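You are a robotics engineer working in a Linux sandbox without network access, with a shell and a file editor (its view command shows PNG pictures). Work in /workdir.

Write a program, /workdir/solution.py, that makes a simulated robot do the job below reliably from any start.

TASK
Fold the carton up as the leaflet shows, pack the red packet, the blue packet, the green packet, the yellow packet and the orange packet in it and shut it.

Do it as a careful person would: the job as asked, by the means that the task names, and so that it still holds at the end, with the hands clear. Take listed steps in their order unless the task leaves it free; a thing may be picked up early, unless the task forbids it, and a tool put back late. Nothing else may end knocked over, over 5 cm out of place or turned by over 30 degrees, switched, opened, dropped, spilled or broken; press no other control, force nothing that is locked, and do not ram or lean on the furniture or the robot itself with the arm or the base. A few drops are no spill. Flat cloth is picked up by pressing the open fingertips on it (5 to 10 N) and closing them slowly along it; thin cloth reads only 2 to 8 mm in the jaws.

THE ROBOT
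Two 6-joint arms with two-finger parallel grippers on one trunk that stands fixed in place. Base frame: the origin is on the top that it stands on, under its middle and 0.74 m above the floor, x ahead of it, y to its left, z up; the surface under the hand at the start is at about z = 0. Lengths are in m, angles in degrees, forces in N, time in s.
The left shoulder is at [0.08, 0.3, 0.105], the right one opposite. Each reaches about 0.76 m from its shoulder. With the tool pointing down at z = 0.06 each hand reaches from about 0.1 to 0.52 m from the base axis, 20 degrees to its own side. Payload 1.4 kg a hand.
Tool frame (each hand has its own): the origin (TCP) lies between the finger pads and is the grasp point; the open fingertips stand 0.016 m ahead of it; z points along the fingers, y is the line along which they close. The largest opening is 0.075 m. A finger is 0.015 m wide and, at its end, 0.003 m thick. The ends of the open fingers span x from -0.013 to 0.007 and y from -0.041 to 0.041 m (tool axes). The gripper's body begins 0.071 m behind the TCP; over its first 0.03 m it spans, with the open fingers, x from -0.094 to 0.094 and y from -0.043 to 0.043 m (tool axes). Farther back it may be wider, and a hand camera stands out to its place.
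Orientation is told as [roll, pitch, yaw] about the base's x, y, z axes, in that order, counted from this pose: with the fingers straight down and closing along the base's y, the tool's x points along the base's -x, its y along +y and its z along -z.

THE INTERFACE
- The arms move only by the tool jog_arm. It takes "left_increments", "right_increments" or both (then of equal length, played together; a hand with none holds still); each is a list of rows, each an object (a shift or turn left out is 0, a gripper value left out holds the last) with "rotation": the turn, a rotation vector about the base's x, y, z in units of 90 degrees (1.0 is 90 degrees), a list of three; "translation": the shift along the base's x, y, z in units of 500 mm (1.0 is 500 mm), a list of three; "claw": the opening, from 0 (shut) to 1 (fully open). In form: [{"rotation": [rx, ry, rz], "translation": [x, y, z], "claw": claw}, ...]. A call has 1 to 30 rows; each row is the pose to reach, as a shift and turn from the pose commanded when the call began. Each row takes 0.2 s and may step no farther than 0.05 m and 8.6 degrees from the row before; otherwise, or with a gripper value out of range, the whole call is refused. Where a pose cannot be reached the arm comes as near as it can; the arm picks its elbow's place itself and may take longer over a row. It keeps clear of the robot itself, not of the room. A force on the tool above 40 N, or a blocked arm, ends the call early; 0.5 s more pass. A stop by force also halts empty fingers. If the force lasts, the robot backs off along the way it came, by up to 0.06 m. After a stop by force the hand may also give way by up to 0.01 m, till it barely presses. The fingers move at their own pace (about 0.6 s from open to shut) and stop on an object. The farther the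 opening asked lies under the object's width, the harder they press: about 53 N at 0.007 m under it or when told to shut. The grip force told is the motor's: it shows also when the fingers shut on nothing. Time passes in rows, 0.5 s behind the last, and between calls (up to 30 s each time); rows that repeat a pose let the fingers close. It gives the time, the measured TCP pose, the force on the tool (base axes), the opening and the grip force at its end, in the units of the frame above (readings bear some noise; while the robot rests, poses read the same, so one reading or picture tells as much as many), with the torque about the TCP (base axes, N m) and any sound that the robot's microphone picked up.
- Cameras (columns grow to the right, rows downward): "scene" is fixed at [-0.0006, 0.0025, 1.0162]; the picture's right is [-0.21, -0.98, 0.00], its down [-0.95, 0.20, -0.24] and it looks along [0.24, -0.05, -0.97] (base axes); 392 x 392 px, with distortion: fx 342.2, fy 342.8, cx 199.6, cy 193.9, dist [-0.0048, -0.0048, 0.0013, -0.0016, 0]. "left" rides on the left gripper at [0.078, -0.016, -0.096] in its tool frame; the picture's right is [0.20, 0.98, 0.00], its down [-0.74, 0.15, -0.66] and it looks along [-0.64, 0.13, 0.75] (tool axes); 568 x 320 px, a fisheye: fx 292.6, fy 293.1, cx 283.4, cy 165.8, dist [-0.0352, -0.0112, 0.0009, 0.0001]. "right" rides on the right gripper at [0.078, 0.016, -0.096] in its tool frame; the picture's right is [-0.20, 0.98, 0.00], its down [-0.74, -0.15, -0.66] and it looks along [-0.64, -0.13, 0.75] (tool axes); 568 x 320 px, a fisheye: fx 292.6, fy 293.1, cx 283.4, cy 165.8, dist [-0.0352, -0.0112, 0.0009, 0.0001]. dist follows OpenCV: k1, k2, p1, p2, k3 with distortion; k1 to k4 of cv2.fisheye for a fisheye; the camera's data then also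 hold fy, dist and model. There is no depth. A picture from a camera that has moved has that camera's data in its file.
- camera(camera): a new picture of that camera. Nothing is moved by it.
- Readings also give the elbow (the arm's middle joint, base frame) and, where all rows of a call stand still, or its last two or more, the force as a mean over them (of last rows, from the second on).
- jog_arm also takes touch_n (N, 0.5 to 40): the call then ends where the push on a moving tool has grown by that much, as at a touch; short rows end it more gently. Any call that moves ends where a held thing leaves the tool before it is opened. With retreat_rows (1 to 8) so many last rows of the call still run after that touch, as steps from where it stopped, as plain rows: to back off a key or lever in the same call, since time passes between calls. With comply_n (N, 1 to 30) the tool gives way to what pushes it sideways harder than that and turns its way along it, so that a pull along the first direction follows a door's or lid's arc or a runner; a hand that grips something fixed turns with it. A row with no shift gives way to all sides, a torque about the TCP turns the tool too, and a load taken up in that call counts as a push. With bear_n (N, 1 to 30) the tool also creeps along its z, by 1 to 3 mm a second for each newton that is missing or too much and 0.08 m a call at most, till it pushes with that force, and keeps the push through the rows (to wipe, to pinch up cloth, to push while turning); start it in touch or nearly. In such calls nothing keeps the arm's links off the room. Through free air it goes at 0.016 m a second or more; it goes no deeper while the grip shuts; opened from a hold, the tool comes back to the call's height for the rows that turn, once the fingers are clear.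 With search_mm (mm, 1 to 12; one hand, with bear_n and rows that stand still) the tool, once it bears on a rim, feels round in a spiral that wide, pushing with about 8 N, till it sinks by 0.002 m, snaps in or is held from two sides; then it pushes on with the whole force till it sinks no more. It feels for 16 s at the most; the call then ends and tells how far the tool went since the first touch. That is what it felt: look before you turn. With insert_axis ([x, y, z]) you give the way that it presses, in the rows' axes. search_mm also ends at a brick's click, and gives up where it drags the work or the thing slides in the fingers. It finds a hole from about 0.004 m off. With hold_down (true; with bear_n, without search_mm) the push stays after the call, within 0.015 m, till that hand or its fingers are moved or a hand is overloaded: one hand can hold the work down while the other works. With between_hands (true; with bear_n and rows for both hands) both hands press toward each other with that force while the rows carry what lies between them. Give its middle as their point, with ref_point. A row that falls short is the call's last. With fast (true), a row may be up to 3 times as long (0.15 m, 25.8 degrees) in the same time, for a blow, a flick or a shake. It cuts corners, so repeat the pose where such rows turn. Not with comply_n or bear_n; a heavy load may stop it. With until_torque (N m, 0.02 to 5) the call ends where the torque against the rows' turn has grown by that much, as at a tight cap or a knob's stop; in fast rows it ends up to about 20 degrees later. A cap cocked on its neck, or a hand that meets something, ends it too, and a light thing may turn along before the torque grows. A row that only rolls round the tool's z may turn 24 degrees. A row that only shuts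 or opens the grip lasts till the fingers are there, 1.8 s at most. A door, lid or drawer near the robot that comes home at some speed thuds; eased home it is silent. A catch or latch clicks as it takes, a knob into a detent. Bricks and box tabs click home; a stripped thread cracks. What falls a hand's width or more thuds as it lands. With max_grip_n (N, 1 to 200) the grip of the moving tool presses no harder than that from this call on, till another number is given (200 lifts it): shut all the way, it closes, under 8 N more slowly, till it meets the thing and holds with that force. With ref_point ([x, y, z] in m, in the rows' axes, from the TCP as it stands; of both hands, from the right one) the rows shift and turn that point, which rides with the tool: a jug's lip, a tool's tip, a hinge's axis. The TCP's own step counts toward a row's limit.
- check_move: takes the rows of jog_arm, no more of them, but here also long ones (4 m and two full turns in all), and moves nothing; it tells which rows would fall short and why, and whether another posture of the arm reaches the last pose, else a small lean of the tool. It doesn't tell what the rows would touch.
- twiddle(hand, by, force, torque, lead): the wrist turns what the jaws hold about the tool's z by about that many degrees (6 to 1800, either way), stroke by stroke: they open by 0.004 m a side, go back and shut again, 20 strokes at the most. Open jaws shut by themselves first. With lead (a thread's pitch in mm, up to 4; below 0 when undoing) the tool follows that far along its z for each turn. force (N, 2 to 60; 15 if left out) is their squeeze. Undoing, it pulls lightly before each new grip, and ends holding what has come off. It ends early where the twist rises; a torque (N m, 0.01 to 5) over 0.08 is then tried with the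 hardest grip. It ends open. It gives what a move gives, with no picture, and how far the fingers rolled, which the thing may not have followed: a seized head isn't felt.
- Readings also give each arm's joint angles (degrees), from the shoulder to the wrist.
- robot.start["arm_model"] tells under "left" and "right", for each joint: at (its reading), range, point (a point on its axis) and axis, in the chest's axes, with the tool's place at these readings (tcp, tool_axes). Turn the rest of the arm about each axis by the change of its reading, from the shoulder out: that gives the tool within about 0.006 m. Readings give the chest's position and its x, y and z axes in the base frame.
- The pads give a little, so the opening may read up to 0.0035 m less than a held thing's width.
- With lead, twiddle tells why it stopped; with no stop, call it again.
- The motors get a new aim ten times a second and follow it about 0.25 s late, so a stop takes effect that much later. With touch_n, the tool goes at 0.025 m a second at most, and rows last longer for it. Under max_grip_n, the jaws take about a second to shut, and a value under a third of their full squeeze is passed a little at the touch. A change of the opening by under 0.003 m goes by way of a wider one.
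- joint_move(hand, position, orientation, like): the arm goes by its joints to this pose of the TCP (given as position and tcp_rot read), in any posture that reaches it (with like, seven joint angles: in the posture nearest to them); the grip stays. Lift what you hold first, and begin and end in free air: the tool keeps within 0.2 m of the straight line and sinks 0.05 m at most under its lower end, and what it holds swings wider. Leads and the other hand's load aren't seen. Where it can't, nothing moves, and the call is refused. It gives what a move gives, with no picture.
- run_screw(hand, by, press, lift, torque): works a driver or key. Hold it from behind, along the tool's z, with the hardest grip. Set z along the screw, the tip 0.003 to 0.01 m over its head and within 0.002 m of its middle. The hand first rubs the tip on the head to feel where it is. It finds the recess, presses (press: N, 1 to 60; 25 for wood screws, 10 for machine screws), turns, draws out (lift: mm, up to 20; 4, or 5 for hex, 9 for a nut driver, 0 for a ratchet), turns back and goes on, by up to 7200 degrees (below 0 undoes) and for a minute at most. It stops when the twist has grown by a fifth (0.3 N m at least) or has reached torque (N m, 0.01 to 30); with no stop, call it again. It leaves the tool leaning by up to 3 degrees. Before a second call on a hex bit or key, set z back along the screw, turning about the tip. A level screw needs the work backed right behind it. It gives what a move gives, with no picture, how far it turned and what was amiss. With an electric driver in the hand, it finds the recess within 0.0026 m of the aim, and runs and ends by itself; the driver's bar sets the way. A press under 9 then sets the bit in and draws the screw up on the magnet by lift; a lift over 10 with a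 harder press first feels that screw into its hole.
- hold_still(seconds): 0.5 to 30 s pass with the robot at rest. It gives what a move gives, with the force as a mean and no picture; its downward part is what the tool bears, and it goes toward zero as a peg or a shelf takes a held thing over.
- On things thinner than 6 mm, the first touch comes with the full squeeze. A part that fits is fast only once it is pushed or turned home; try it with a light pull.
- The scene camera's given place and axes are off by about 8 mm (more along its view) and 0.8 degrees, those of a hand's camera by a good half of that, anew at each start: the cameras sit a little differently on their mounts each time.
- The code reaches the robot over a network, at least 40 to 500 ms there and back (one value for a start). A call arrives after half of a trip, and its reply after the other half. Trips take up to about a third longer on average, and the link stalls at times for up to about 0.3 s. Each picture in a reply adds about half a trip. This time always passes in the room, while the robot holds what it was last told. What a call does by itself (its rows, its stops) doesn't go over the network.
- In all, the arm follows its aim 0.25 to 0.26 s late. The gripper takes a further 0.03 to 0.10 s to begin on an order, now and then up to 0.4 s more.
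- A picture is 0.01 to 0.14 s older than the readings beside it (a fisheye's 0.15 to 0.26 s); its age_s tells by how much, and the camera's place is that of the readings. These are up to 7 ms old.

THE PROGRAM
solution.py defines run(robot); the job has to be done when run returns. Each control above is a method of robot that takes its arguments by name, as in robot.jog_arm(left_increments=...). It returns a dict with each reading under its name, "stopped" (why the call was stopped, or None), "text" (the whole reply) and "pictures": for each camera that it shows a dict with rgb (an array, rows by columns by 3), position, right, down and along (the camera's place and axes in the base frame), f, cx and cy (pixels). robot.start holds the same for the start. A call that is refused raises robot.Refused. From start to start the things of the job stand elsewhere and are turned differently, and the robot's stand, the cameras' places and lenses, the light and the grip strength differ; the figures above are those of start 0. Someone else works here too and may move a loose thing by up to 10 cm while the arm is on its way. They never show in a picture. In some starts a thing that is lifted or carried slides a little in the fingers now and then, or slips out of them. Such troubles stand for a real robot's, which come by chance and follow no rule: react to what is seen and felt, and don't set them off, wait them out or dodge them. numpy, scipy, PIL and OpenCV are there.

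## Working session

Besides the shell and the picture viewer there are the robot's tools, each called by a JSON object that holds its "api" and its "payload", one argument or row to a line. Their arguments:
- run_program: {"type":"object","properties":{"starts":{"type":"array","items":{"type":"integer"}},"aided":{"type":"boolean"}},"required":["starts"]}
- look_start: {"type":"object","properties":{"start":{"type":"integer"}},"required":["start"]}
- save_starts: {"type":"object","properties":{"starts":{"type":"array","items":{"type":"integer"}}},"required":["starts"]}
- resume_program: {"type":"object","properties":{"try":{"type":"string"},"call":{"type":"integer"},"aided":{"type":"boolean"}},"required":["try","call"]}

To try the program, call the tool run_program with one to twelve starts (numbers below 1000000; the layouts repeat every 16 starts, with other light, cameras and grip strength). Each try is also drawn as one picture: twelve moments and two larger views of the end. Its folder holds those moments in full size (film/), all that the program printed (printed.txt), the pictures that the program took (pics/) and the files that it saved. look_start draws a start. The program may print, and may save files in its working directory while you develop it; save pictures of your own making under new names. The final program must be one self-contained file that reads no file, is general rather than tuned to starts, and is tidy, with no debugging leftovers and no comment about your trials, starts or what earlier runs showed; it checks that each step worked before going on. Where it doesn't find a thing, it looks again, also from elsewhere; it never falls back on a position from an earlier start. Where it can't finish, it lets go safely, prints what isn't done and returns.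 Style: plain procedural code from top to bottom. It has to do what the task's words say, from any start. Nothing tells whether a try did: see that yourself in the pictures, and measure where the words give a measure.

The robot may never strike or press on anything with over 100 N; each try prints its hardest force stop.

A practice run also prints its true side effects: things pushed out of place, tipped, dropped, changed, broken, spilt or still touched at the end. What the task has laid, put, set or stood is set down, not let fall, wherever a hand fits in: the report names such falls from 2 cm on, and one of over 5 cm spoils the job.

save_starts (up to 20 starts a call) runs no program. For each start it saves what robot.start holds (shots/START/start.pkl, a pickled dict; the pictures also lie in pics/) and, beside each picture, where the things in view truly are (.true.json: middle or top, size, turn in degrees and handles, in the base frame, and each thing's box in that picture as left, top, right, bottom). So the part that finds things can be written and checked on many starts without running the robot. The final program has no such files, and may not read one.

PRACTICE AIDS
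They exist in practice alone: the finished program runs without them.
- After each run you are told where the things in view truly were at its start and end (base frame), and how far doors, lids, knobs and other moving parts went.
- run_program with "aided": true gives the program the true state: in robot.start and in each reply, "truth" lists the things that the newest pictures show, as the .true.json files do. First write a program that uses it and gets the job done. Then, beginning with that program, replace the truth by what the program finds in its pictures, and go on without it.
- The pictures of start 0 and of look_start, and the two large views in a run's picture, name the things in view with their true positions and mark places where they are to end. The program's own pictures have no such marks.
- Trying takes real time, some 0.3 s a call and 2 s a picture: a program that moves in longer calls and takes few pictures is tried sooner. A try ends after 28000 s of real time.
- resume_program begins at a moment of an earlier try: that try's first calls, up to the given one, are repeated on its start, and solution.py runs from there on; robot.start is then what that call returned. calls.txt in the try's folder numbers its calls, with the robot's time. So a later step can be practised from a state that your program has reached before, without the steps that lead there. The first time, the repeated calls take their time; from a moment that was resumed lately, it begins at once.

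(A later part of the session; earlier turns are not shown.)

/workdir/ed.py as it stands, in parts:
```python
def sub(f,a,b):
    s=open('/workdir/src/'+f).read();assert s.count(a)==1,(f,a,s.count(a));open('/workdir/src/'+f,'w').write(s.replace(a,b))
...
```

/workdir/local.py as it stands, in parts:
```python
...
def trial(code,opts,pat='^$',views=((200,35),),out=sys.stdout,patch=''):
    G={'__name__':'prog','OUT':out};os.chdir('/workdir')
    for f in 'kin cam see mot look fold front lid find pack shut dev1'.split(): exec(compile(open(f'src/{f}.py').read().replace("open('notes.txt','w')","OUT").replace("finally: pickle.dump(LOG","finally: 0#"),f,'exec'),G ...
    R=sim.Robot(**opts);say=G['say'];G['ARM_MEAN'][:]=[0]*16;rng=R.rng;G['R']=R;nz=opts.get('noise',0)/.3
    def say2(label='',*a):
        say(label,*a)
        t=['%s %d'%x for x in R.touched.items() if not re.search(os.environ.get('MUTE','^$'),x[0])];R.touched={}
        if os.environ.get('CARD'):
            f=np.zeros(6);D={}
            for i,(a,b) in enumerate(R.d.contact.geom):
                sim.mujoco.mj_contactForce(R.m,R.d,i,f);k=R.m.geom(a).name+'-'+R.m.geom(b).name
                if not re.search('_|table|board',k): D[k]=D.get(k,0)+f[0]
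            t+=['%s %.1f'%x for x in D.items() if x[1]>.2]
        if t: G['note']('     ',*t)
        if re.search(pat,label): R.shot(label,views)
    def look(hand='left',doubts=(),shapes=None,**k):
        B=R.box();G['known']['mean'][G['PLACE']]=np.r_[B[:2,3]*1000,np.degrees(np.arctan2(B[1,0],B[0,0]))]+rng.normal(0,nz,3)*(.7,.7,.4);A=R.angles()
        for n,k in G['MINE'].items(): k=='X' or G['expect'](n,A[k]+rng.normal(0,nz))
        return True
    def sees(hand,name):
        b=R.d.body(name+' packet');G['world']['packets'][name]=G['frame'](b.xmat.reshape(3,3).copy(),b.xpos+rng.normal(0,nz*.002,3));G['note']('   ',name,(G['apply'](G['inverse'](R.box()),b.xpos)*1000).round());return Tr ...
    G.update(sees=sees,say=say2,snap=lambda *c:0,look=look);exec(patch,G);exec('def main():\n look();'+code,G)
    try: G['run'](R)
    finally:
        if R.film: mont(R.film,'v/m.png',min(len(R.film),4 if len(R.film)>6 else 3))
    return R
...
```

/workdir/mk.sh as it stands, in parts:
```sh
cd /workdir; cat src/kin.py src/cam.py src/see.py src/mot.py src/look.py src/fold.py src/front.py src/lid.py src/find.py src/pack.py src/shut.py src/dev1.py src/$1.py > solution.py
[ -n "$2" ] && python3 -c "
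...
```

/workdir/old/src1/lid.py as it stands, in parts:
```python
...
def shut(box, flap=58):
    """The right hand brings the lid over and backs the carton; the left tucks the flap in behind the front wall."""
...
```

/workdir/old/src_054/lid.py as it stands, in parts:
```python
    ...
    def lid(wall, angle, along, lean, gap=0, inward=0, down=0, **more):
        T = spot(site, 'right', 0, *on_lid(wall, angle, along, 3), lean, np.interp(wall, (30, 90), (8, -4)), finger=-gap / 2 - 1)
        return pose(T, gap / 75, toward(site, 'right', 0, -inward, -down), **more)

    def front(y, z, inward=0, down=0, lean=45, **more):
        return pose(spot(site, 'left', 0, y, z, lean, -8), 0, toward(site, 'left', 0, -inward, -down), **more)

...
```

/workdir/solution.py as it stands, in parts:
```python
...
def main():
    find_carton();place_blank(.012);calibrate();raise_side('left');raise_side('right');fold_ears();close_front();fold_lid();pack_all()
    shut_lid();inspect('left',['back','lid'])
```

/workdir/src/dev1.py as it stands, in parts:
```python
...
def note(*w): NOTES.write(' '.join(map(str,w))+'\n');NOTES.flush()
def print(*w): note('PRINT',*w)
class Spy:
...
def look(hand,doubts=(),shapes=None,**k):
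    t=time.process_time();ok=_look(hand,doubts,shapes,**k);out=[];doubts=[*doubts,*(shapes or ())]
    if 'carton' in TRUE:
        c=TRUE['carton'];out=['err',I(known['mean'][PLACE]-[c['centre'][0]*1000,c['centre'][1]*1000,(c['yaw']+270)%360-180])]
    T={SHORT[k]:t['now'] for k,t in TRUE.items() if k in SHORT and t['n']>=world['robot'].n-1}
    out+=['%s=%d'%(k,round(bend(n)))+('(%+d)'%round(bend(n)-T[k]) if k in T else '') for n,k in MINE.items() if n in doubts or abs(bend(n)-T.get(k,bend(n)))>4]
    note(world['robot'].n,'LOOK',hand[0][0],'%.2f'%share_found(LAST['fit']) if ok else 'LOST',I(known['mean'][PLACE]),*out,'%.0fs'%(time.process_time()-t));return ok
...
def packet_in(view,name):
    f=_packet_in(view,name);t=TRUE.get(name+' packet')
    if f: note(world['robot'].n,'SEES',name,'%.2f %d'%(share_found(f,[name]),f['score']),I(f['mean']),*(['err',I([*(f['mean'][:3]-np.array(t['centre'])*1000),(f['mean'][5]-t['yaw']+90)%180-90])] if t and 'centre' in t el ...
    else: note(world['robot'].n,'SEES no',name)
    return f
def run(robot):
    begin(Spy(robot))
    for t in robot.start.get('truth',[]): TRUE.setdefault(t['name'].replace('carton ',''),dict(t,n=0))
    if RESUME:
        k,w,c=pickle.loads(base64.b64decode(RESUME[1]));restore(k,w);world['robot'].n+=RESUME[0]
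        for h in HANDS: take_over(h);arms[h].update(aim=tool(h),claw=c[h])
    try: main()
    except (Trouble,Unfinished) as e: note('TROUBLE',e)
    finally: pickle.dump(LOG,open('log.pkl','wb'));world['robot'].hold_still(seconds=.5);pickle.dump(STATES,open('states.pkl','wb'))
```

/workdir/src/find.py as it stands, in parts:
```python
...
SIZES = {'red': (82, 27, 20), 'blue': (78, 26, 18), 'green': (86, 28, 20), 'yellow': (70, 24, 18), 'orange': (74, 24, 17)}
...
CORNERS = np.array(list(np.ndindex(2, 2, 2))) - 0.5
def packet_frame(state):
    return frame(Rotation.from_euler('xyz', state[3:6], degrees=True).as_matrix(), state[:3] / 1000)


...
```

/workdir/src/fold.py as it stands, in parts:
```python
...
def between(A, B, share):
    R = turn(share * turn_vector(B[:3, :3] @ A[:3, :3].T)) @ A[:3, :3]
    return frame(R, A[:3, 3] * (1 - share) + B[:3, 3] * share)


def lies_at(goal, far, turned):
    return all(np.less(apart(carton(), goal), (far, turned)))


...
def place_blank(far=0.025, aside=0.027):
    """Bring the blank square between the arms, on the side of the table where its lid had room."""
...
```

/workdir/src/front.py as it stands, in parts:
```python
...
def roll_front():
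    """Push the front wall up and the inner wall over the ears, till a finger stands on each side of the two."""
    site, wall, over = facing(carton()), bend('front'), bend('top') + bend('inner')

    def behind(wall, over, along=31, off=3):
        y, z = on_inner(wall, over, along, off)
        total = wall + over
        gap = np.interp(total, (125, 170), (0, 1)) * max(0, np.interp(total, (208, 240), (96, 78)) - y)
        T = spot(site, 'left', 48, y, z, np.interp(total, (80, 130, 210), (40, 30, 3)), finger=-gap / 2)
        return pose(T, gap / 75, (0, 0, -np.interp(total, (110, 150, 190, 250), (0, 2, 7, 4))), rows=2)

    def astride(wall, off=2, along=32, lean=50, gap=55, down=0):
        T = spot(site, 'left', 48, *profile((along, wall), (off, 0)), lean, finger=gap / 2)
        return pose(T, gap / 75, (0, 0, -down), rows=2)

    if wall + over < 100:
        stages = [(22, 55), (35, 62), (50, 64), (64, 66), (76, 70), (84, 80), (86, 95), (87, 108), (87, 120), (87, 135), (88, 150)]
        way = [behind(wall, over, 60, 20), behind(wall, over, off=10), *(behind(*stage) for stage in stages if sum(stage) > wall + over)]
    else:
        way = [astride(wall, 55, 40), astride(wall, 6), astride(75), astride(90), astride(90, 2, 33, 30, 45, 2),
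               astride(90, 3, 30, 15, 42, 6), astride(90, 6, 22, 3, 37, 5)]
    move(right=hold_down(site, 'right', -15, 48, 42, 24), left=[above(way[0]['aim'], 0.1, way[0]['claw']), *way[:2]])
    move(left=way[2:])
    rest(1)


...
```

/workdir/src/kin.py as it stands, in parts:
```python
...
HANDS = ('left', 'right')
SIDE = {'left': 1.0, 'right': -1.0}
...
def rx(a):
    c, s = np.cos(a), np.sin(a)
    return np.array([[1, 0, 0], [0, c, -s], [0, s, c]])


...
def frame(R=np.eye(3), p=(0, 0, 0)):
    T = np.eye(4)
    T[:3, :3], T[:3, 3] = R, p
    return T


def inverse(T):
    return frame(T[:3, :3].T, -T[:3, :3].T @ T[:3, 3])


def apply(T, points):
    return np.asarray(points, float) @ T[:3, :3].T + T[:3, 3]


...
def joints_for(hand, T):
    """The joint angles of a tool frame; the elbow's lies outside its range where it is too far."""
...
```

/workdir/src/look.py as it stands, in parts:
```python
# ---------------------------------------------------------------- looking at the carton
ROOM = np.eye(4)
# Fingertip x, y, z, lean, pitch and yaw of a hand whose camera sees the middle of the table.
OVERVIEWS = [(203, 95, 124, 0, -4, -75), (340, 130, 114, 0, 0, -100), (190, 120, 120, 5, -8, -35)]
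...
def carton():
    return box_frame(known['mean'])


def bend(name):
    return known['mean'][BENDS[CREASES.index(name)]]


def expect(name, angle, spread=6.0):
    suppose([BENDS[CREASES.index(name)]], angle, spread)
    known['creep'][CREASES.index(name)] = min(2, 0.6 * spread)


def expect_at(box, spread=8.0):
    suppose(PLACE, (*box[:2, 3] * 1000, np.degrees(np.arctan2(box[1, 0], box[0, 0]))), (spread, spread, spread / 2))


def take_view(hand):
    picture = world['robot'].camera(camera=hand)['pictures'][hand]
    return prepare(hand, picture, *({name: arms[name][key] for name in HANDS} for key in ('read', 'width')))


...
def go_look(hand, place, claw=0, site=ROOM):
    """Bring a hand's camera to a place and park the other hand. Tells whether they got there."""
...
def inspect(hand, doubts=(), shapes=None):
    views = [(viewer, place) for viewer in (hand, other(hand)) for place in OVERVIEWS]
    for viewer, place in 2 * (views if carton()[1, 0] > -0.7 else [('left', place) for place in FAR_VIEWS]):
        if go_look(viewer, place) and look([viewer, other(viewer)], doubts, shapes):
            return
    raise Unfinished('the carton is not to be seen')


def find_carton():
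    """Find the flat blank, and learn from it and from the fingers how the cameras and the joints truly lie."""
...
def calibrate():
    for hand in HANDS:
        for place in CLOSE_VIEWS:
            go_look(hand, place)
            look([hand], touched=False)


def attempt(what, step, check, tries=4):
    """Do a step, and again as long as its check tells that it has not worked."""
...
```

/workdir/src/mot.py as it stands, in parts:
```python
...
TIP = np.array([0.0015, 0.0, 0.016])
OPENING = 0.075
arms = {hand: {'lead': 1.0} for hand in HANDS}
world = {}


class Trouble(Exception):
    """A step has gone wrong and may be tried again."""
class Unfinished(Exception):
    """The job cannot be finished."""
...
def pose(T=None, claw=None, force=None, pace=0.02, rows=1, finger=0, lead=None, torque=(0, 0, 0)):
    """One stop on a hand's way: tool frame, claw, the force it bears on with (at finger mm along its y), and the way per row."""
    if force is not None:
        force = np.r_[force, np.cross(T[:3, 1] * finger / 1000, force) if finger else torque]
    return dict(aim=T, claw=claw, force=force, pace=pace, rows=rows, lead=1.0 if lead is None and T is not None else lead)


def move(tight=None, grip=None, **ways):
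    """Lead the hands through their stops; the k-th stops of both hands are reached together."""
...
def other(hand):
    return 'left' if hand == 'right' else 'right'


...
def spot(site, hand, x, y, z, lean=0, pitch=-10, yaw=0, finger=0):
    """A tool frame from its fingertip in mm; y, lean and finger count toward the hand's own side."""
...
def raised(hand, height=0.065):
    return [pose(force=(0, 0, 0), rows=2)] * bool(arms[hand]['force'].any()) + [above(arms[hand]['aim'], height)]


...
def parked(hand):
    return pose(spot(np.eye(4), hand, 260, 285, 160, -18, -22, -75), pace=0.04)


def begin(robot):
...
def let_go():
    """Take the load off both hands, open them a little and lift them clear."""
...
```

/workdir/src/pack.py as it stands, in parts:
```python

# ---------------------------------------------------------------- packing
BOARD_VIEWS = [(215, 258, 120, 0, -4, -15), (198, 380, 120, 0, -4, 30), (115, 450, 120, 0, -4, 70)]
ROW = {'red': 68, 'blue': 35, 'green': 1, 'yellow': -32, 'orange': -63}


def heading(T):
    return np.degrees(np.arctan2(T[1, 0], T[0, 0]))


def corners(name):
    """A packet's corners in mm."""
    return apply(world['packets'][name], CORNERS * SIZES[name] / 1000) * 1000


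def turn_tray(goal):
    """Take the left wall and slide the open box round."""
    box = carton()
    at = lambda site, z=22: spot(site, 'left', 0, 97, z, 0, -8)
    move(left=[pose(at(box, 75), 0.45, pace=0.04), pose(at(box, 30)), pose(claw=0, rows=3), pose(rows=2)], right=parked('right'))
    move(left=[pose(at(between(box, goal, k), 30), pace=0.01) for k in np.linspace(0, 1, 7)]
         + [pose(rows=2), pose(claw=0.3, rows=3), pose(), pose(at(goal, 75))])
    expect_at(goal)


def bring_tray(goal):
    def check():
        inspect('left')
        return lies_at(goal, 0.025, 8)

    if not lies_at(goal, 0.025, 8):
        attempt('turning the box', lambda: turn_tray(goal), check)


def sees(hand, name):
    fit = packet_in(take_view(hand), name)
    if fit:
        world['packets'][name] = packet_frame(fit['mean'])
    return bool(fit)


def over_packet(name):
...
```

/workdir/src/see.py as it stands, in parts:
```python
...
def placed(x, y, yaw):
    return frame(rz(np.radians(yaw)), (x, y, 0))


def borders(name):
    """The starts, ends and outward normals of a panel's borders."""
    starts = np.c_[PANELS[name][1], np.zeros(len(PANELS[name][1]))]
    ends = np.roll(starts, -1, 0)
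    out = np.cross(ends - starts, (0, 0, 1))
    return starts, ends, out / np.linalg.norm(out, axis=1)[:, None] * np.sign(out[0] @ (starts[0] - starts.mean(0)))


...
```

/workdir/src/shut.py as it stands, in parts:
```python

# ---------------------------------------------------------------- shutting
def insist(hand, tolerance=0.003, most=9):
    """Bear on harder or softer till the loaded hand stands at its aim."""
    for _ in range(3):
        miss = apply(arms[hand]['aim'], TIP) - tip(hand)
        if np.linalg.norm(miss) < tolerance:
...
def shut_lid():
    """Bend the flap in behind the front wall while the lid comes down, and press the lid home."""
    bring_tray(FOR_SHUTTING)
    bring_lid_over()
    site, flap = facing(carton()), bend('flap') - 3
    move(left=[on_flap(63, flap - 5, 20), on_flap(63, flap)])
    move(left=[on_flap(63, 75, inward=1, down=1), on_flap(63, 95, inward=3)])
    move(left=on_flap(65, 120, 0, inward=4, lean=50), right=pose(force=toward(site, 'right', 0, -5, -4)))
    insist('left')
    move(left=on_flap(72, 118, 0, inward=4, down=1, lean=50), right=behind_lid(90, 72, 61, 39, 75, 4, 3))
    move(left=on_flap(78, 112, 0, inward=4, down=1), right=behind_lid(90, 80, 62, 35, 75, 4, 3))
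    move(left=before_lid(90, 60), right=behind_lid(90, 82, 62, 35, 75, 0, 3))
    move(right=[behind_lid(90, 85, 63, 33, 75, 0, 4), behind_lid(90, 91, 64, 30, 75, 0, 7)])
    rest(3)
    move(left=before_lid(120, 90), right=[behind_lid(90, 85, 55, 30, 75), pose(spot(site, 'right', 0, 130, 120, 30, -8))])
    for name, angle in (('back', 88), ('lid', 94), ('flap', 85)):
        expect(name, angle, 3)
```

```bash
cd /workdir && . ./env.sh; python3 - <<'E'
from ed import *
sub('front.py',"if wall + over < 100:","if wall < 42 or wall + over < 100:")
open('src/pack.py','w').write('''

# ---------------------------------------------------------------- packing
BOARD_VIEWS = [(215, 250, 120, 0, -4, -20), (198, 380, 120, 0, -4, 30), (115, 450, 120, 0, -4, 70)]
# Where the packets lie side by side, in mm along the box's y.
ROW = {'red': 70, 'blue': 34, 'green': -69.5, 'yellow': -34, 'orange': -0.5}


def turn_box(goal):
    """Take the left wall and slide the open box round."""
    box = carton()
    at = lambda site, z=30: spot(site, 'left', 0, 97, z, 0, -8)
    move(left=[pose(at(box, 75), 0.45, pace=0.04), pose(at(box)), pose(claw=0, rows=3), pose(rows=2)], right=parked('right'))
    move(left=[pose(at(between(box, goal, k)), pace=0.01) for k in np.linspace(0, 1, 7)]
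         + [pose(rows=2), pose(claw=0.3, rows=3), pose(), pose(at(goal, 75))])
    expect_at(goal)


def bring_box(goal):
    def check():
        inspect('left')
        return lies_at(goal, 0.025, 8)

    if not lies_at(goal, 0.025, 8):
        attempt('turning the box', lambda: turn_box(goal), check)


def sees(hand, name):
    fit = packet_in(take_view(hand), name)
    if fit:
        world['packets'][name] = packet_frame(fit['mean'])
    return bool(fit)


def corners(name):
    return apply(world['packets'][name], CORNERS * SIZES[name] / 1000)


def over_packet(name):
    """The hand for a packet, and the frame on the table under the packet that suits this hand's wrist."""
    T = world['packets'][name]
    hand = 'left' if T[1, 3] > 0 else 'right'
    sites = [placed(*T[:2, 3], heading(T) + flip) for flip in (0, 180)]
    return hand, min(sites, key=lambda site: abs(joints_for(hand, spot(site, hand, 0, 0, 75, 0, 0))[5]))


def hovers_over(name):
    """Go above the place where the packet was last seen, and tell whether it shows right between the fingers."""
    for _ in range(4):
        hand, site = over_packet(name)
        if not (go_look(hand, (-10, 0, 75, 0, 0), 1, site) and sees(hand, name)):
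            break
        if np.linalg.norm((world['packets'][name] - site)[:2, 3]) < 0.02:
            return True
    return False


def find_packet(name):
    if name in world['packets'] and hovers_over(name):
        return
    for claw in (1, 0):
        for places in (BOARD_VIEWS, OVERVIEWS):
            for hand in HANDS:
                if any(go_look(hand, place, claw) and sees(hand, name) and hovers_over(name) for place in places):
                    return
    raise Unfinished(f'the {name} packet is not to be seen')


def holds(hand):
    return arms[hand]['claw'] == 0 and 0.013 < arms[hand]['width'] < 0.032


def carry(hand, way, tight=None):
    move(tight=tight, **{hand: way})
    if not holds(hand):
        raise Trouble('it is not in the fingers')


def pack(name):
    """Take a packet by its upper half and set it down in its place in the row; next to a wall the hand leans inward."""
    hand, site = over_packet(name)
    foot, top = np.percentile(corners(name)[:, 2], (20, 80)) * 1000
    grasp = frame(p=(0, 0, (top - foot - 9 - 75) / 1000)) @ inverse(site) @ spot(site, hand, 0, 0, 75, 0, 0)
    lean = 12 * np.sign(ROW[name]) * (abs(ROW[name]) > 50)

    def at(site, y, z, lean=0):
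        return site @ frame(rx(np.radians(lean)), np.array([0, y, z + abs(lean) / 4]) / 1000) @ grasp

    def inside(z):
        return at(carton() @ placed(0.003, 0, 0), ROW[name] - lean * z / 100, z, lean)

    move(tight=0.002, **{hand: [pose(at(site, 0, foot + 30), 0.62), pose(at(site, 0, foot), pace=0.01)]})
    move(grip=25, **{hand: [pose(claw=0), pose(rows=5)]})
    try:
        carry(hand, pose(at(site, 0, 58), pace=0.012))
        carry(hand, [pose(at(carton(), 140 * SIDE[hand], 58)), pose(inside(58))])
        if not look([hand, other(hand)]):
            raise Trouble('the box is not under the hand')
        carry(hand, [pose(inside(58)), pose(inside(28), pace=0.01)], 0.001)
        carry(hand, [pose(inside(0), pace=0.006), pose()])
    except Trouble:
        if holds(hand):
            move(**{hand: [*raised(hand, 0.07), pose(at(site, 0, 58)), pose(at(site, 0, foot), pace=0.01)]})
        raise
    move(grip=200, **{hand: [pose(claw=(arms[hand]['width'] + 0.0055) / OPENING), pose(rows=3)]})
    move(**{hand: [pose(inside(22), pace=0.006), pose(inside(65))]})
    world['packets'][name] = carton() @ placed(0, ROW[name] / 1000, 0)


def is_packed(name):
    """Look, and tell whether the packet lies in its place, clear of where the lid, its flap and its wings will come."""
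    find_packet(name)
    points = apply(inverse(carton()), corners(name)) * 1000
    return (np.abs(points) < (60, 93, 40)).all() and np.abs(points[:, 1] - ROW[name]).max() < 28


def pack_packet(name):
    def step():
        if not lies_at(goal, 0.025, 8):
            bring_box(goal)
            find_packet(name)
        pack(name)

    goal = placed(0.195, np.clip(world['free side'], -0.02, 0.02), 0)
    bring_box(goal)
    find_packet(name)
    attempt(f'packing the {name} packet', step, lambda: is_packed(name), 8)
''')
sub('look.py',"np.degrees(np.arctan2(box[1, 0], box[0, 0]))","heading(box)")
sub('see.py',"def borders(name):","def heading(T):\n    return np.degrees(np.arctan2(T[1, 0], T[0, 0]))\n\n\ndef borders(name):")
sub('shut.py',"bring_tray","bring_box")
sub('shut.py',"""    for name, angle in (('back', 88), ('lid', 94), ('flap', 85)):
        expect(name, angle, 3)
""","""

def is_shut():
    inspect('left', shapes=LID_SHAPES)
    return bend('back') > 78 and bend('back') + bend('lid') > 171
""")
sub('shut.py',"shutting\ndef insist","shutting\nLID_SHAPES = {'back': (88, 87, 85, 70, 50, 45, 25), 'lid': (93, 80, 62, 50, 42, 15, 0), 'flap': (85, 90, 62, 62, 62, 62, 62)}\n\n\ndef insist")
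open('src/main.py','w').write('''

# ---------------------------------------------------------------- the job
def get_ready():
    find_carton()
    place_blank(0.012)
    calibrate()


def shut_box():
    attempt('shutting the lid', shut_lid, is_shut)


def run(robot):
    steps = [('finding the blank', get_ready),
             *((f'raising the {hand} side wall', raise_side, hand) for hand in HANDS),
             ('folding the ears', fold_ears),
             ('locking the front wall', close_front),
             ('folding the back wall, the wings and the flap', fold_lid),
             *((f'packing the {name} packet', pack_packet, name) for name in SIZES),
             ('shutting the lid', shut_box)]
    begin(robot)
    for k, (_, step, *arguments) in enumerate(steps):
        try:
            step(*arguments)
        except Unfinished as reason:
            print(f'Stopped: {reason}. Not done:', ', '.join(what for what, *_ in steps[k:]))
            let_go()
            break
    else:
        print('The carton is folded, packed and shut.')
    go_look('left', PARKED, 1)
''')
sub('mot.py',"spot(np.eye(4), hand, 260, 285, 160, -18, -22, -75)","spot(ROOM, hand, *PARKED)")
sub('mot.py',"OPENING = 0.075\n","OPENING = 0.075\nROOM = np.eye(4)\nPARKED = (260, 285, 160, -18, -22, -75)\n")
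sub('look.py',"ROOM = np.eye(4)\n","")
s=open('src/dev1.py').read()
s=s.replace("def run(robot):\n    begin(Spy(robot))","_run,_begin=run,begin\ndef begin(robot): pass\ndef main(): _run(None)\ndef run(robot):\n    _begin(Spy(robot))").replace("def print(*w): note('PRINT',*w)","import builtins\ndef print(*w): note('PRINT',*w)")
open('src/dev1.py','w').write(s);open('src/e0.py','w').write('')
E
sed -i 's#src/shut.py#src/shut.py src/main.py#' mk.sh; sed -i "s#pack shut dev1#pack shut main dev1#" local.py
cat > final.sh <<'E'
cd /workdir; cat src/head.py src/kin.py src/cam.py src/see.py src/mot.py src/look.py src/fold.py src/front.py src/lid.py src/find.py src/pack.py src/shut.py src/main.py > solution.py
E
cat > src/head.py <<'E'
"""Fold a flat carton into a box, pack five packets in it and shut its lid.

A model of the carton's panels is fitted to the hand cameras' pictures after each step. The fit tells where the carton
lies, how far each crease stands, and how the soft arms and their cameras differ from what they read.
"""
E
MUTE='tip:.*packet' python3 local.py "world['free side']=0;world['packets']={n:placed(.3,.3,0) for n in SIZES};[pack_packet(n) for n in SIZES]" "dict(lay=13,box=(.195,0,0),fold=dict(LS=89,RS=89,LF=90,RF=90,LB=90,RB=90,F=89.4,T=80,I=99,B=28,LW=88,RW=88,P=61),mu=.7,noise=.15,seed=1)" 'xx' '((200,40),)' | cut -c1-110 | awk '!/carry|pack /'
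```

```text
    red [218. 190.  19.]
    red [218. 190.  19.]
    red [ 2. 69. 13.]
    blue [192. 266.  18.]
    blue [192. 266.  18.]
    blue [ 4. 35. 12.]
    green [118. 232.  19.]
    green [118. 232.  19.]
    green [  1. -67.  13.]
    yellow [   1. -434.   18.]
PRINT Going to look: the right arm does not reach
38 let_go | l 100,298,85 e0,1,0 f1,-2,-6 w75/0
39 let_go | r 58,-287,159 e0,0,0 f1,5,6 w75/0
    yellow [   1. -434.   18.]
PRINT Going to look: the right arm does not reach
41 let_go | l 23,249,119 e0,0,0 f7,2,5 w75/0
42 let_go | r 57,-287,158 e0,0,0 f-1,5,5 w75/0
    yellow [   1. -434.   18.]
PRINT Going to look: the right arm does not reach
44 let_go | l 9,379,121 e0,0,0 f-3,-4,-5 w75/0
45 let_go | r 57,-287,158 e0,0,0 f-1,6,5 w75/0
    yellow [   1. -434.   18.]
PRINT Going to look: the right arm does not reach
47 let_go | l -73,451,121 e0,0,0 f1,-6,-5 w75/0
48 let_go | r 59,-288,159 e0,0,0 f-1,5,6 w75/0
    yellow [   1. -434.   18.]
    yellow [   1. -434.   18.]
    yellow [ -0. -34.  12.]
    orange [  89. -420.   18.]
PRINT Going to look: the right arm does not reach
63 let_go | l 100,298,85 e0,1,0 f1,-2,-6 w75/0
64 let_go | r 58,-287,159 e0,0,0 f1,5,6 w75/0
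    orange [  89. -420.   18.]
PRINT Going to look: the right arm does not reach
66 let_go | l 23,249,119 e0,0,0 f7,2,5 w75/0
67 let_go | r 57,-287,158 e0,0,0 f-1,5,5 w75/0
    orange [  89. -420.   18.]
PRINT Going to look: the right arm does not reach
69 let_go | l 9,379,121 e0,0,0 f-3,-4,-5 w75/0
70 let_go | r 57,-287,158 e0,0,0 f-1,6,5 w75/0
    orange [  89. -420.   18.]
PRINT Going to look: the right arm does not reach
72 let_go | l -73,451,121 e0,0,0 f1,-6,-5 w75/0
73 let_go | r 59,-288,159 e0,0,0 f-1,5,6 w75/0
    orange [  89. -420.   18.]
    orange [  89. -420.   17.]
    orange [ 3. -1. 11.]
195 s in 43 s
```

```bash
cd /workdir && ls && wc -l src/*.py && cat mk.sh final.sh && cat src/head.py src/kin.py src/mot.py
```

```text
br.sh
br2.sh
cnt.sh
d.sh
dev.py
ed.py
env.sh
final.sh
kin0.py
last.sh
local.py
mk.sh
mont.py
notes.txt
old
pics
runs
shots
sim.py
solution.py
src
start0
t.py
t1.py
t10.py
t11.py
t12.py
t13.py
t14.py
t15.py
t16.py
t2.py
t20.py
t21.py
t22.py
t23.py
t24.py
t25.py
t26.py
t27.py
t28.py
t3.py
t30.py
t31.py
t32.py
t4.py
t40.py
t41.py
t42.py
t43.py
t44.py
t45.py
t46.py
t47.py
t5.py
t6.py
t7.py
t8.py
t9.py
tr.py
tr2.py
v
   48 src/cam.py
   46 src/dev0.py
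   74 src/dev1.py
    0 src/e0.py
   22 src/e1.py
    7 src/e10.py
    9 src/e11.py
    5 src/e12.py
    8 src/e13.py
   11 src/e14.py
    8 src/e15.py
    6 src/e16.py
    7 src/e17.py
    3 src/e18.py
   19 src/e2.py
   14 src/e20.py
    2 src/e21.py
   19 src/e22.py
   20 src/e23.py
    2 src/e24.py
    2 src/e25.py
    8 src/e26.py
    2 src/e27.py
    3 src/e28.py
   21 src/e3.py
   26 src/e4.py
   22 src/e5.py
   32 src/e6.py
   26 src/e7.py
   22 src/e8.py
   15 src/e9.py
   45 src/find.py
  140 src/fold.py
  142 src/front.py
    5 src/head.py
  108 src/kin.py
   91 src/lid.py
  141 src/look.py
   32 src/main.py
  230 src/mot.py
    1 src/off0.py
  127 src/pack.py
  307 src/see.py
   70 src/shut.py
 1948 total
cd /workdir; cat src/kin.py src/cam.py src/see.py src/mot.py src/look.py src/fold.py src/front.py src/lid.py src/find.py src/pack.py src/shut.py src/main.py src/dev1.py src/$1.py > solution.py
[ -n "$2" ] && python3 -c "
import pickle,base64;S=pickle.load(open('runs/$2/states.pkl','rb'));print('RESUME=',($3,base64.b64encode(S[min($3,max(S))])))" >> solution.py
true
cd /workdir; cat src/head.py src/kin.py src/cam.py src/see.py src/mot.py src/look.py src/fold.py src/front.py src/lid.py src/find.py src/pack.py src/shut.py src/main.py > solution.py
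"""Fold a flat carton into a box, pack five packets in it and shut its lid.

A model of the carton's panels is fitted to the hand cameras' pictures after each step. The fit tells where the carton
lies, how far each crease stands, and how the soft arms and their cameras differ from what they read.
"""
import re

import numpy as np
import cv2
from scipy.ndimage import gaussian_filter1d, maximum_filter, maximum_filter1d
from scipy.spatial.transform import Rotation

HANDS = ('left', 'right')
SIDE = {'left': 1.0, 'right': -1.0}

# ---------------------------------------------------------------- kinematics
DOWN = np.diag([-1.0, 1.0, -1.0])
FLANGE = np.array([[0.0, 0, 1], [0, 1, 0], [-1, 0, 0]])
WRIST_TO_TCP = np.array([0.044, 0.0, 0.1663])
UPPER, FORE, FORE_RISE, WRIST = 0.264, 0.245, 0.06, 0.074
Q_LOW = np.radians([-148, -88, -88, -88, -88, -118])
Q_HIGH = np.radians([148, 118, 85, 88, 88, 118])


def rx(a):
    c, s = np.cos(a), np.sin(a)
    return np.array([[1, 0, 0], [0, c, -s], [0, s, c]])


def ry(a):
    c, s = np.cos(a), np.sin(a)
    return np.array([[c, 0, s], [0, 1, 0], [-s, 0, c]])


def rz(a):
    c, s = np.cos(a), np.sin(a)
    return np.array([[c, -s, 0], [s, c, 0], [0, 0, 1]])


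def turn(vector):
    return cv2.Rodrigues(np.asarray(vector, float))[0]


def turn_vector(R):
    return Rotation.from_matrix(R).as_rotvec()


def frame(R=np.eye(3), p=(0, 0, 0)):
    T = np.eye(4)
    T[:3, :3], T[:3, 3] = R, p
    return T


def inverse(T):
    return frame(T[:3, :3].T, -T[:3, :3].T @ T[:3, 3])


def apply(T, points):
    return np.asarray(points, float) @ T[:3, :3].T + T[:3, 3]


def chain(hand, q):
    """The tool's frame, and a point and the axis of each joint."""
    R = rz(q[0])
    p = np.array([0.06, 0.3 * SIDE[hand], 0.105])
    points, axes = [p], [R[:, 2]]
    for link, rotation, angle, axis in (((0.02, 0, 0), ry, q[1], 1), ((0, 0, UPPER), ry, q[2], 1),
                                        ((FORE, 0, FORE_RISE), ry, q[3], 1), ((WRIST, 0, 0), rz, q[4], 2),
                                        ((0, 0, 0), rx, q[5], 0)):
        p = p + R @ link
        points.append(p)
        axes.append(R[:, axis])
        R = R @ rotation(angle)
    R = R @ FLANGE
    return frame(R, p + R @ WRIST_TO_TCP), np.array(points), np.array(axes)


def forward(hand, q):
    return chain(hand, q)[0]


def joints_for(hand, T):
    """The joint angles of a tool frame; the elbow's lies outside its range where it is too far."""
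    R = T[:3, :3]
    w = T[:3, 3] - R @ WRIST_TO_TCP - (0.06, 0.3 * SIDE[hand], 0.105)
    swing = np.arctan2(w[1], w[0])
    M = rz(-swing) @ R @ FLANGE.T
    pitch = np.arctan2(-M[2, 0], M[0, 0])
    lean = np.arcsin(np.clip(M[1, 0], -1, 1))
    roll = np.arctan2(-M[1, 2], M[1, 1])
    x = np.hypot(w[0], w[1]) - 0.02 - WRIST * np.cos(pitch)
    z = w[2] + WRIST * np.sin(pitch)
    fore = np.hypot(FORE, FORE_RISE)
    bend = np.arccos(np.clip((x * x + z * z - UPPER ** 2 - fore ** 2) / (2 * UPPER * fore), -1, 1))
    shoulder = np.arctan2(x, z) - np.arctan2(fore * np.sin(bend), UPPER + fore * np.cos(bend))
    elbow = bend - np.arctan2(FORE, FORE_RISE) if bend > 0 else -np.pi
    return np.array([swing, shoulder, elbow, pitch - shoulder - elbow, lean, roll])


def joint_room(hand, T):
    """Degrees left to the nearest end of a joint at this tool frame."""
    q = joints_for(hand, T)
    return np.degrees(min((q - Q_LOW).min(), (Q_HIGH - q).min()))


def joints_read(reply, hand):
    a, s = reply[hand + '_joint angles'], SIDE[hand]
    return np.radians([-s * a[0], a[1], a[3] - 90, a[4], s * (a[5] - 90), -s * a[6]])


def tool_read(reply, hand):
    R = Rotation.from_euler('xyz', reply[hand + '_tcp_rot'], degrees=True).as_matrix() @ DOWN
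    return frame(R, reply[hand + '_position'])


# ---------------------------------------------------------------- moving the soft arms
STIFFNESS = np.array([80.0, 80, 80, 10, 10, 10])
TIP = np.array([0.0015, 0.0, 0.016])
OPENING = 0.075
ROOM = np.eye(4)
PARKED = (260, 285, 160, -18, -22, -75)
arms = {hand: {'lead': 1.0} for hand in HANDS}
world = {}


class Trouble(Exception):
    """A step has gone wrong and may be tried again."""


class Unfinished(Exception):
    """The job cannot be finished."""


def take_reply(reply):
    world['reply'] = reply
    world['clicks'] += reply.get('text', '').count('click')
    for hand in HANDS:
        arms[hand].update(read=joints_for(hand, tool_read(reply, hand)), width=reply[hand + '_gripper_width'])
    return reply


def tool(hand):
    """Where the tool truly is, by the readings and the calibration."""
    return truly(hand, arms[hand]['read'], known['mean'][ARM[hand]])


def tip(hand):
    return apply(tool(hand), TIP)


def jacobian(hand, q):
    T, points, axes = chain(hand, q)
    return np.hstack([np.cross(axes, apply(T, TIP) - points), axes]).T


def friction(q):
    """How far each joint trails its aim while it moves."""
    return np.radians([0.45, 0.55 + 0.11 * abs(5.4 + 8.1 * np.sin(q[1])), 1.07, 1.12, 1.0, 0.85])


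def blend(A, B, share):
    R = turn(share * turn_vector(B[:3, :3] @ A[:3, :3].T)) @ A[:3, :3]
    return frame(R, apply(A, TIP) * (1 - share) + apply(B, TIP) * share - R @ TIP)


def apart(A, B):
    return np.linalg.norm(A[:3, 3] - B[:3, 3]), np.degrees(np.linalg.norm(turn_vector(A[:3, :3] @ B[:3, :3].T)))


def take_over(hand):
    """Make the arm's aim known again by sending it to where it stands."""
    arm = arms[hand]
    T = forward(hand, np.clip(arm['read'], Q_LOW + 0.02, Q_HIGH - 0.02))
    angles = Rotation.from_matrix(T[:3, :3] @ DOWN).as_euler('xyz', degrees=True)
    try:
        take_reply(world['robot'].joint_move(hand=hand, position=T[:3, 3].tolist(), orientation=angles.tolist()))
    except world['robot'].Refused:
        pass
    arm['sent'] = joints_for(hand, T)


def send(tracks, tries=3, **options):
    """Play rows of (joint aims, claw) for one or both hands."""
    rows = {hand: [] for hand in tracks}
    last = {hand: arms[hand]['sent'] for hand in tracks}
    for step in zip(*tracks.values()):
        step = {hand: (np.clip(q, Q_LOW + 0.01, Q_HIGH - 0.01), claw) for hand, (q, claw) in zip(tracks, step)}
        gaps = np.array([apart(forward(hand, last[hand]), forward(hand, step[hand][0])) for hand in tracks])
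        parts = int((gaps / (0.045, 8.0)).max()) + 1
        for hand, (q, claw) in step.items():
            rows[hand] += [(last[hand] + (q - last[hand]) * (i + 1) / parts, claw) for i in range(parts)]
            last[hand] = q
    count = max(map(len, rows.values()))
    for first in range(0, count, 30):
        arguments = {}
        for hand in tracks:
            start = forward(hand, arms[hand]['sent'])
            arguments[hand + '_increments'] = []
            for q, claw in rows[hand][first:first + 30]:
                T = forward(hand, q)
                arguments[hand + '_increments'].append({
                    'translation': ((T - start)[:3, 3] / 0.5).tolist(),
                    'rotation': (turn_vector(T[:3, :3] @ start[:3, :3].T) / (np.pi / 2)).tolist(),
                    'claw': float(np.clip(claw, 0, 1))})
                arms[hand]['sent'] = q
        try:
            reply = take_reply(world['robot'].jog_arm(**arguments, **options))
        except world['robot'].Refused as refusal:
            reply = dict(stopped=str(refusal), text='')
        short = re.search(r'out of reach.*?row (\d+)', reply['text']) or re.search(r'row (\d+).*left the tool', reply['text'])
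        if reply['stopped'] or short:
            idle = {hand: [(0.75 * arm['sent'] + 0.25 * arm['read'], arm['claw'])] * count for hand, arm in arms.items()}
            for hand in HANDS:
                take_over(hand)
            if short and tries:
                done = min(first + int(short[1]), count - 1)
                return send({hand: rows.get(hand, idle[hand])[done:] for hand in HANDS}, tries - 1, **options)
            for hand in HANDS:
                arms[hand].update(way=np.zeros(6), aim=tool(hand), force=np.zeros(6))
            raise Trouble(reply['stopped'] or 'a pose was out of reach')


def pose(T=None, claw=None, force=None, pace=0.02, rows=1, finger=0, lead=None, torque=(0, 0, 0)):
    """One stop on a hand's way: tool frame, claw, the force it bears on with (at finger mm along its y), and the way per row."""
    if force is not None:
        force = np.r_[force, np.cross(T[:3, 1] * finger / 1000, force) if finger else torque]
    return dict(aim=T, claw=claw, force=force, pace=pace, rows=rows, lead=1.0 if lead is None and T is not None else lead)


def move(tight=None, grip=None, **ways):
    """Lead the hands through their stops; the k-th stops of both hands are reached together."""
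    tracks = {hand: [] for hand in ways}
    ways = {hand: way if isinstance(way, list) else [way] for hand, way in ways.items()}
    for k in range(max(map(len, ways.values()))):
        stops, count = {}, 1
        for hand, way in ways.items():
            stop = dict(way[k] if k < len(way) else pose())
            if stop['force'] is None and stop['aim'] is not None:
                stop['force'] = np.zeros(6)
            stops[hand] = stop = {key: arms[hand][key] if value is None else value for key, value in stop.items()}
            far, turned = apart(arms[hand]['aim'], stop['aim'])
            count = max(count, stop['rows'], int(max(far / stop['pace'], turned / 7.0)) + 1)
        for hand, stop in stops.items():
            arm = arms[hand]
            before = joints_to(hand, arm['aim'])
            for share in np.arange(1, count + 1) / count:
                q = joints_to(hand, blend(arm['aim'], stop['aim'], share))
                if (q < Q_LOW - 0.03).any() or (q > Q_HIGH + 0.03).any():
                    raise Trouble(f'the {hand} arm does not reach')
                force = arm['force'] * (1 - share) + np.asarray(stop['force']) * share
                arm['way'] = np.clip(arm['way'] + (q - before) / np.radians(0.15), -1, 1)
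                lead = arm['way'] * friction(q) * (arm['lead'] * (1 - share) + stop['lead'] * share) + np.radians([0, -0.14, -0.15, 0, 0, 0])
                aim = q + lead + jacobian(hand, q).T @ force / STIFFNESS
                tracks[hand].append((aim, arm['claw'] + (stop['claw'] - arm['claw']) * share))
                before = q
            arm.update(aim=stop['aim'], claw=stop['claw'], lead=stop['lead'], force=np.asarray(stop['force'], float))
    for track in tracks.values():
        track.append(track[-1])
    send(tracks, **({'max_grip_n': grip} if grip else {}))
    if tight:
        settle(list(ways), tight)


def settle(hands, tolerance):
    """Take out what friction has left between the free hands and their aims."""
    for _ in range(3):
        tracks = {}
        for hand in hands:
            arm = arms[hand]
            if not arm['force'].any() and astray(hand) > tolerance:
                q = joints_to(hand, arm['aim'])
                miss = np.clip(q - arm['read'], -0.03, 0.03)
                counts = np.abs(miss) * np.linalg.norm(jacobian(hand, q)[:3], axis=0) > 0.4 * tolerance
                onward = np.sign(miss) * (arm['sent'] - arm['read']) > 0.4 * friction(q)
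                aim = np.where(onward, arm['sent'] + miss, q + np.sign(miss) * friction(q) * 0.9)
                arm['way'] = np.where(counts, np.sign(miss), arm['way'])
                tracks[hand] = [(np.where(counts, aim, arm['sent']), arm['claw'])]
        if not tracks:
            return
        send(tracks)


def astray(hand):
    """How far the fingertip is from its aim."""
    return np.linalg.norm(tip(hand) - apply(arms[hand]['aim'], TIP))


def other(hand):
    return 'left' if hand == 'right' else 'right'


def cos_sin(degrees):
    return np.cos(np.radians(degrees)), np.sin(np.radians(degrees))


def spot(site, hand, x, y, z, lean=0, pitch=-10, yaw=0, finger=0):
    """A tool frame from its fingertip in mm; y, lean and finger count toward the hand's own side."""
    s = SIDE[hand]
    for eased in range(0, 30, 2):
        R = site[:3, :3] @ rz(np.radians(s * yaw)) @ rx(np.radians(-s * lean)) @ ry(np.radians(pitch - eased)) @ DOWN
        T = frame(R, apply(site, np.array([x, s * y, z]) / 1000) - R @ (TIP + [0, s * finger / 1000, 0]))
        if joints_for(hand, T)[3] < np.radians(80):
            break
    return T


def toward(site, hand, x, y, z):
    return site[:3, :3] @ (x, SIDE[hand] * y, z)


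def above(T, height=0.065, claw=None):
    return pose(frame(p=(0, 0, max(0, height - apply(T, TIP)[2]))) @ T, claw, pace=0.035)


def raised(hand, height=0.065):
    return [pose(force=(0, 0, 0), rows=2)] * bool(arms[hand]['force'].any()) + [above(arms[hand]['aim'], height)]


def rest(seconds):
    take_reply(world['robot'].hold_still(seconds=seconds))


def parked(hand):
    return pose(spot(ROOM, hand, *PARKED), pace=0.04)


def begin(robot):
    forget()
    world.update(robot=robot, clicks=0, latched=False, packets={})
    take_reply(robot.hold_still(seconds=0.5))
    for hand, arm in arms.items():
        arm.update(sent=arm['read'], aim=tool(hand), way=np.zeros(6), force=np.zeros(6), lead=1.0,
                   claw=np.clip(arm['width'] / OPENING, 0, 1))


def let_go():
    """Take the load off both hands, open them a little and lift them clear."""
    for hand, arm in arms.items():
        try:
            claw = min(1, arm['width'] / OPENING + 0.2)
            move(grip=200, **{hand: [pose(tool(hand), lead=0, rows=2), pose(claw=claw, rows=3), above(tool(hand), 0.085)]})
        except Trouble as trouble:
            print('While letting go:', trouble)
```

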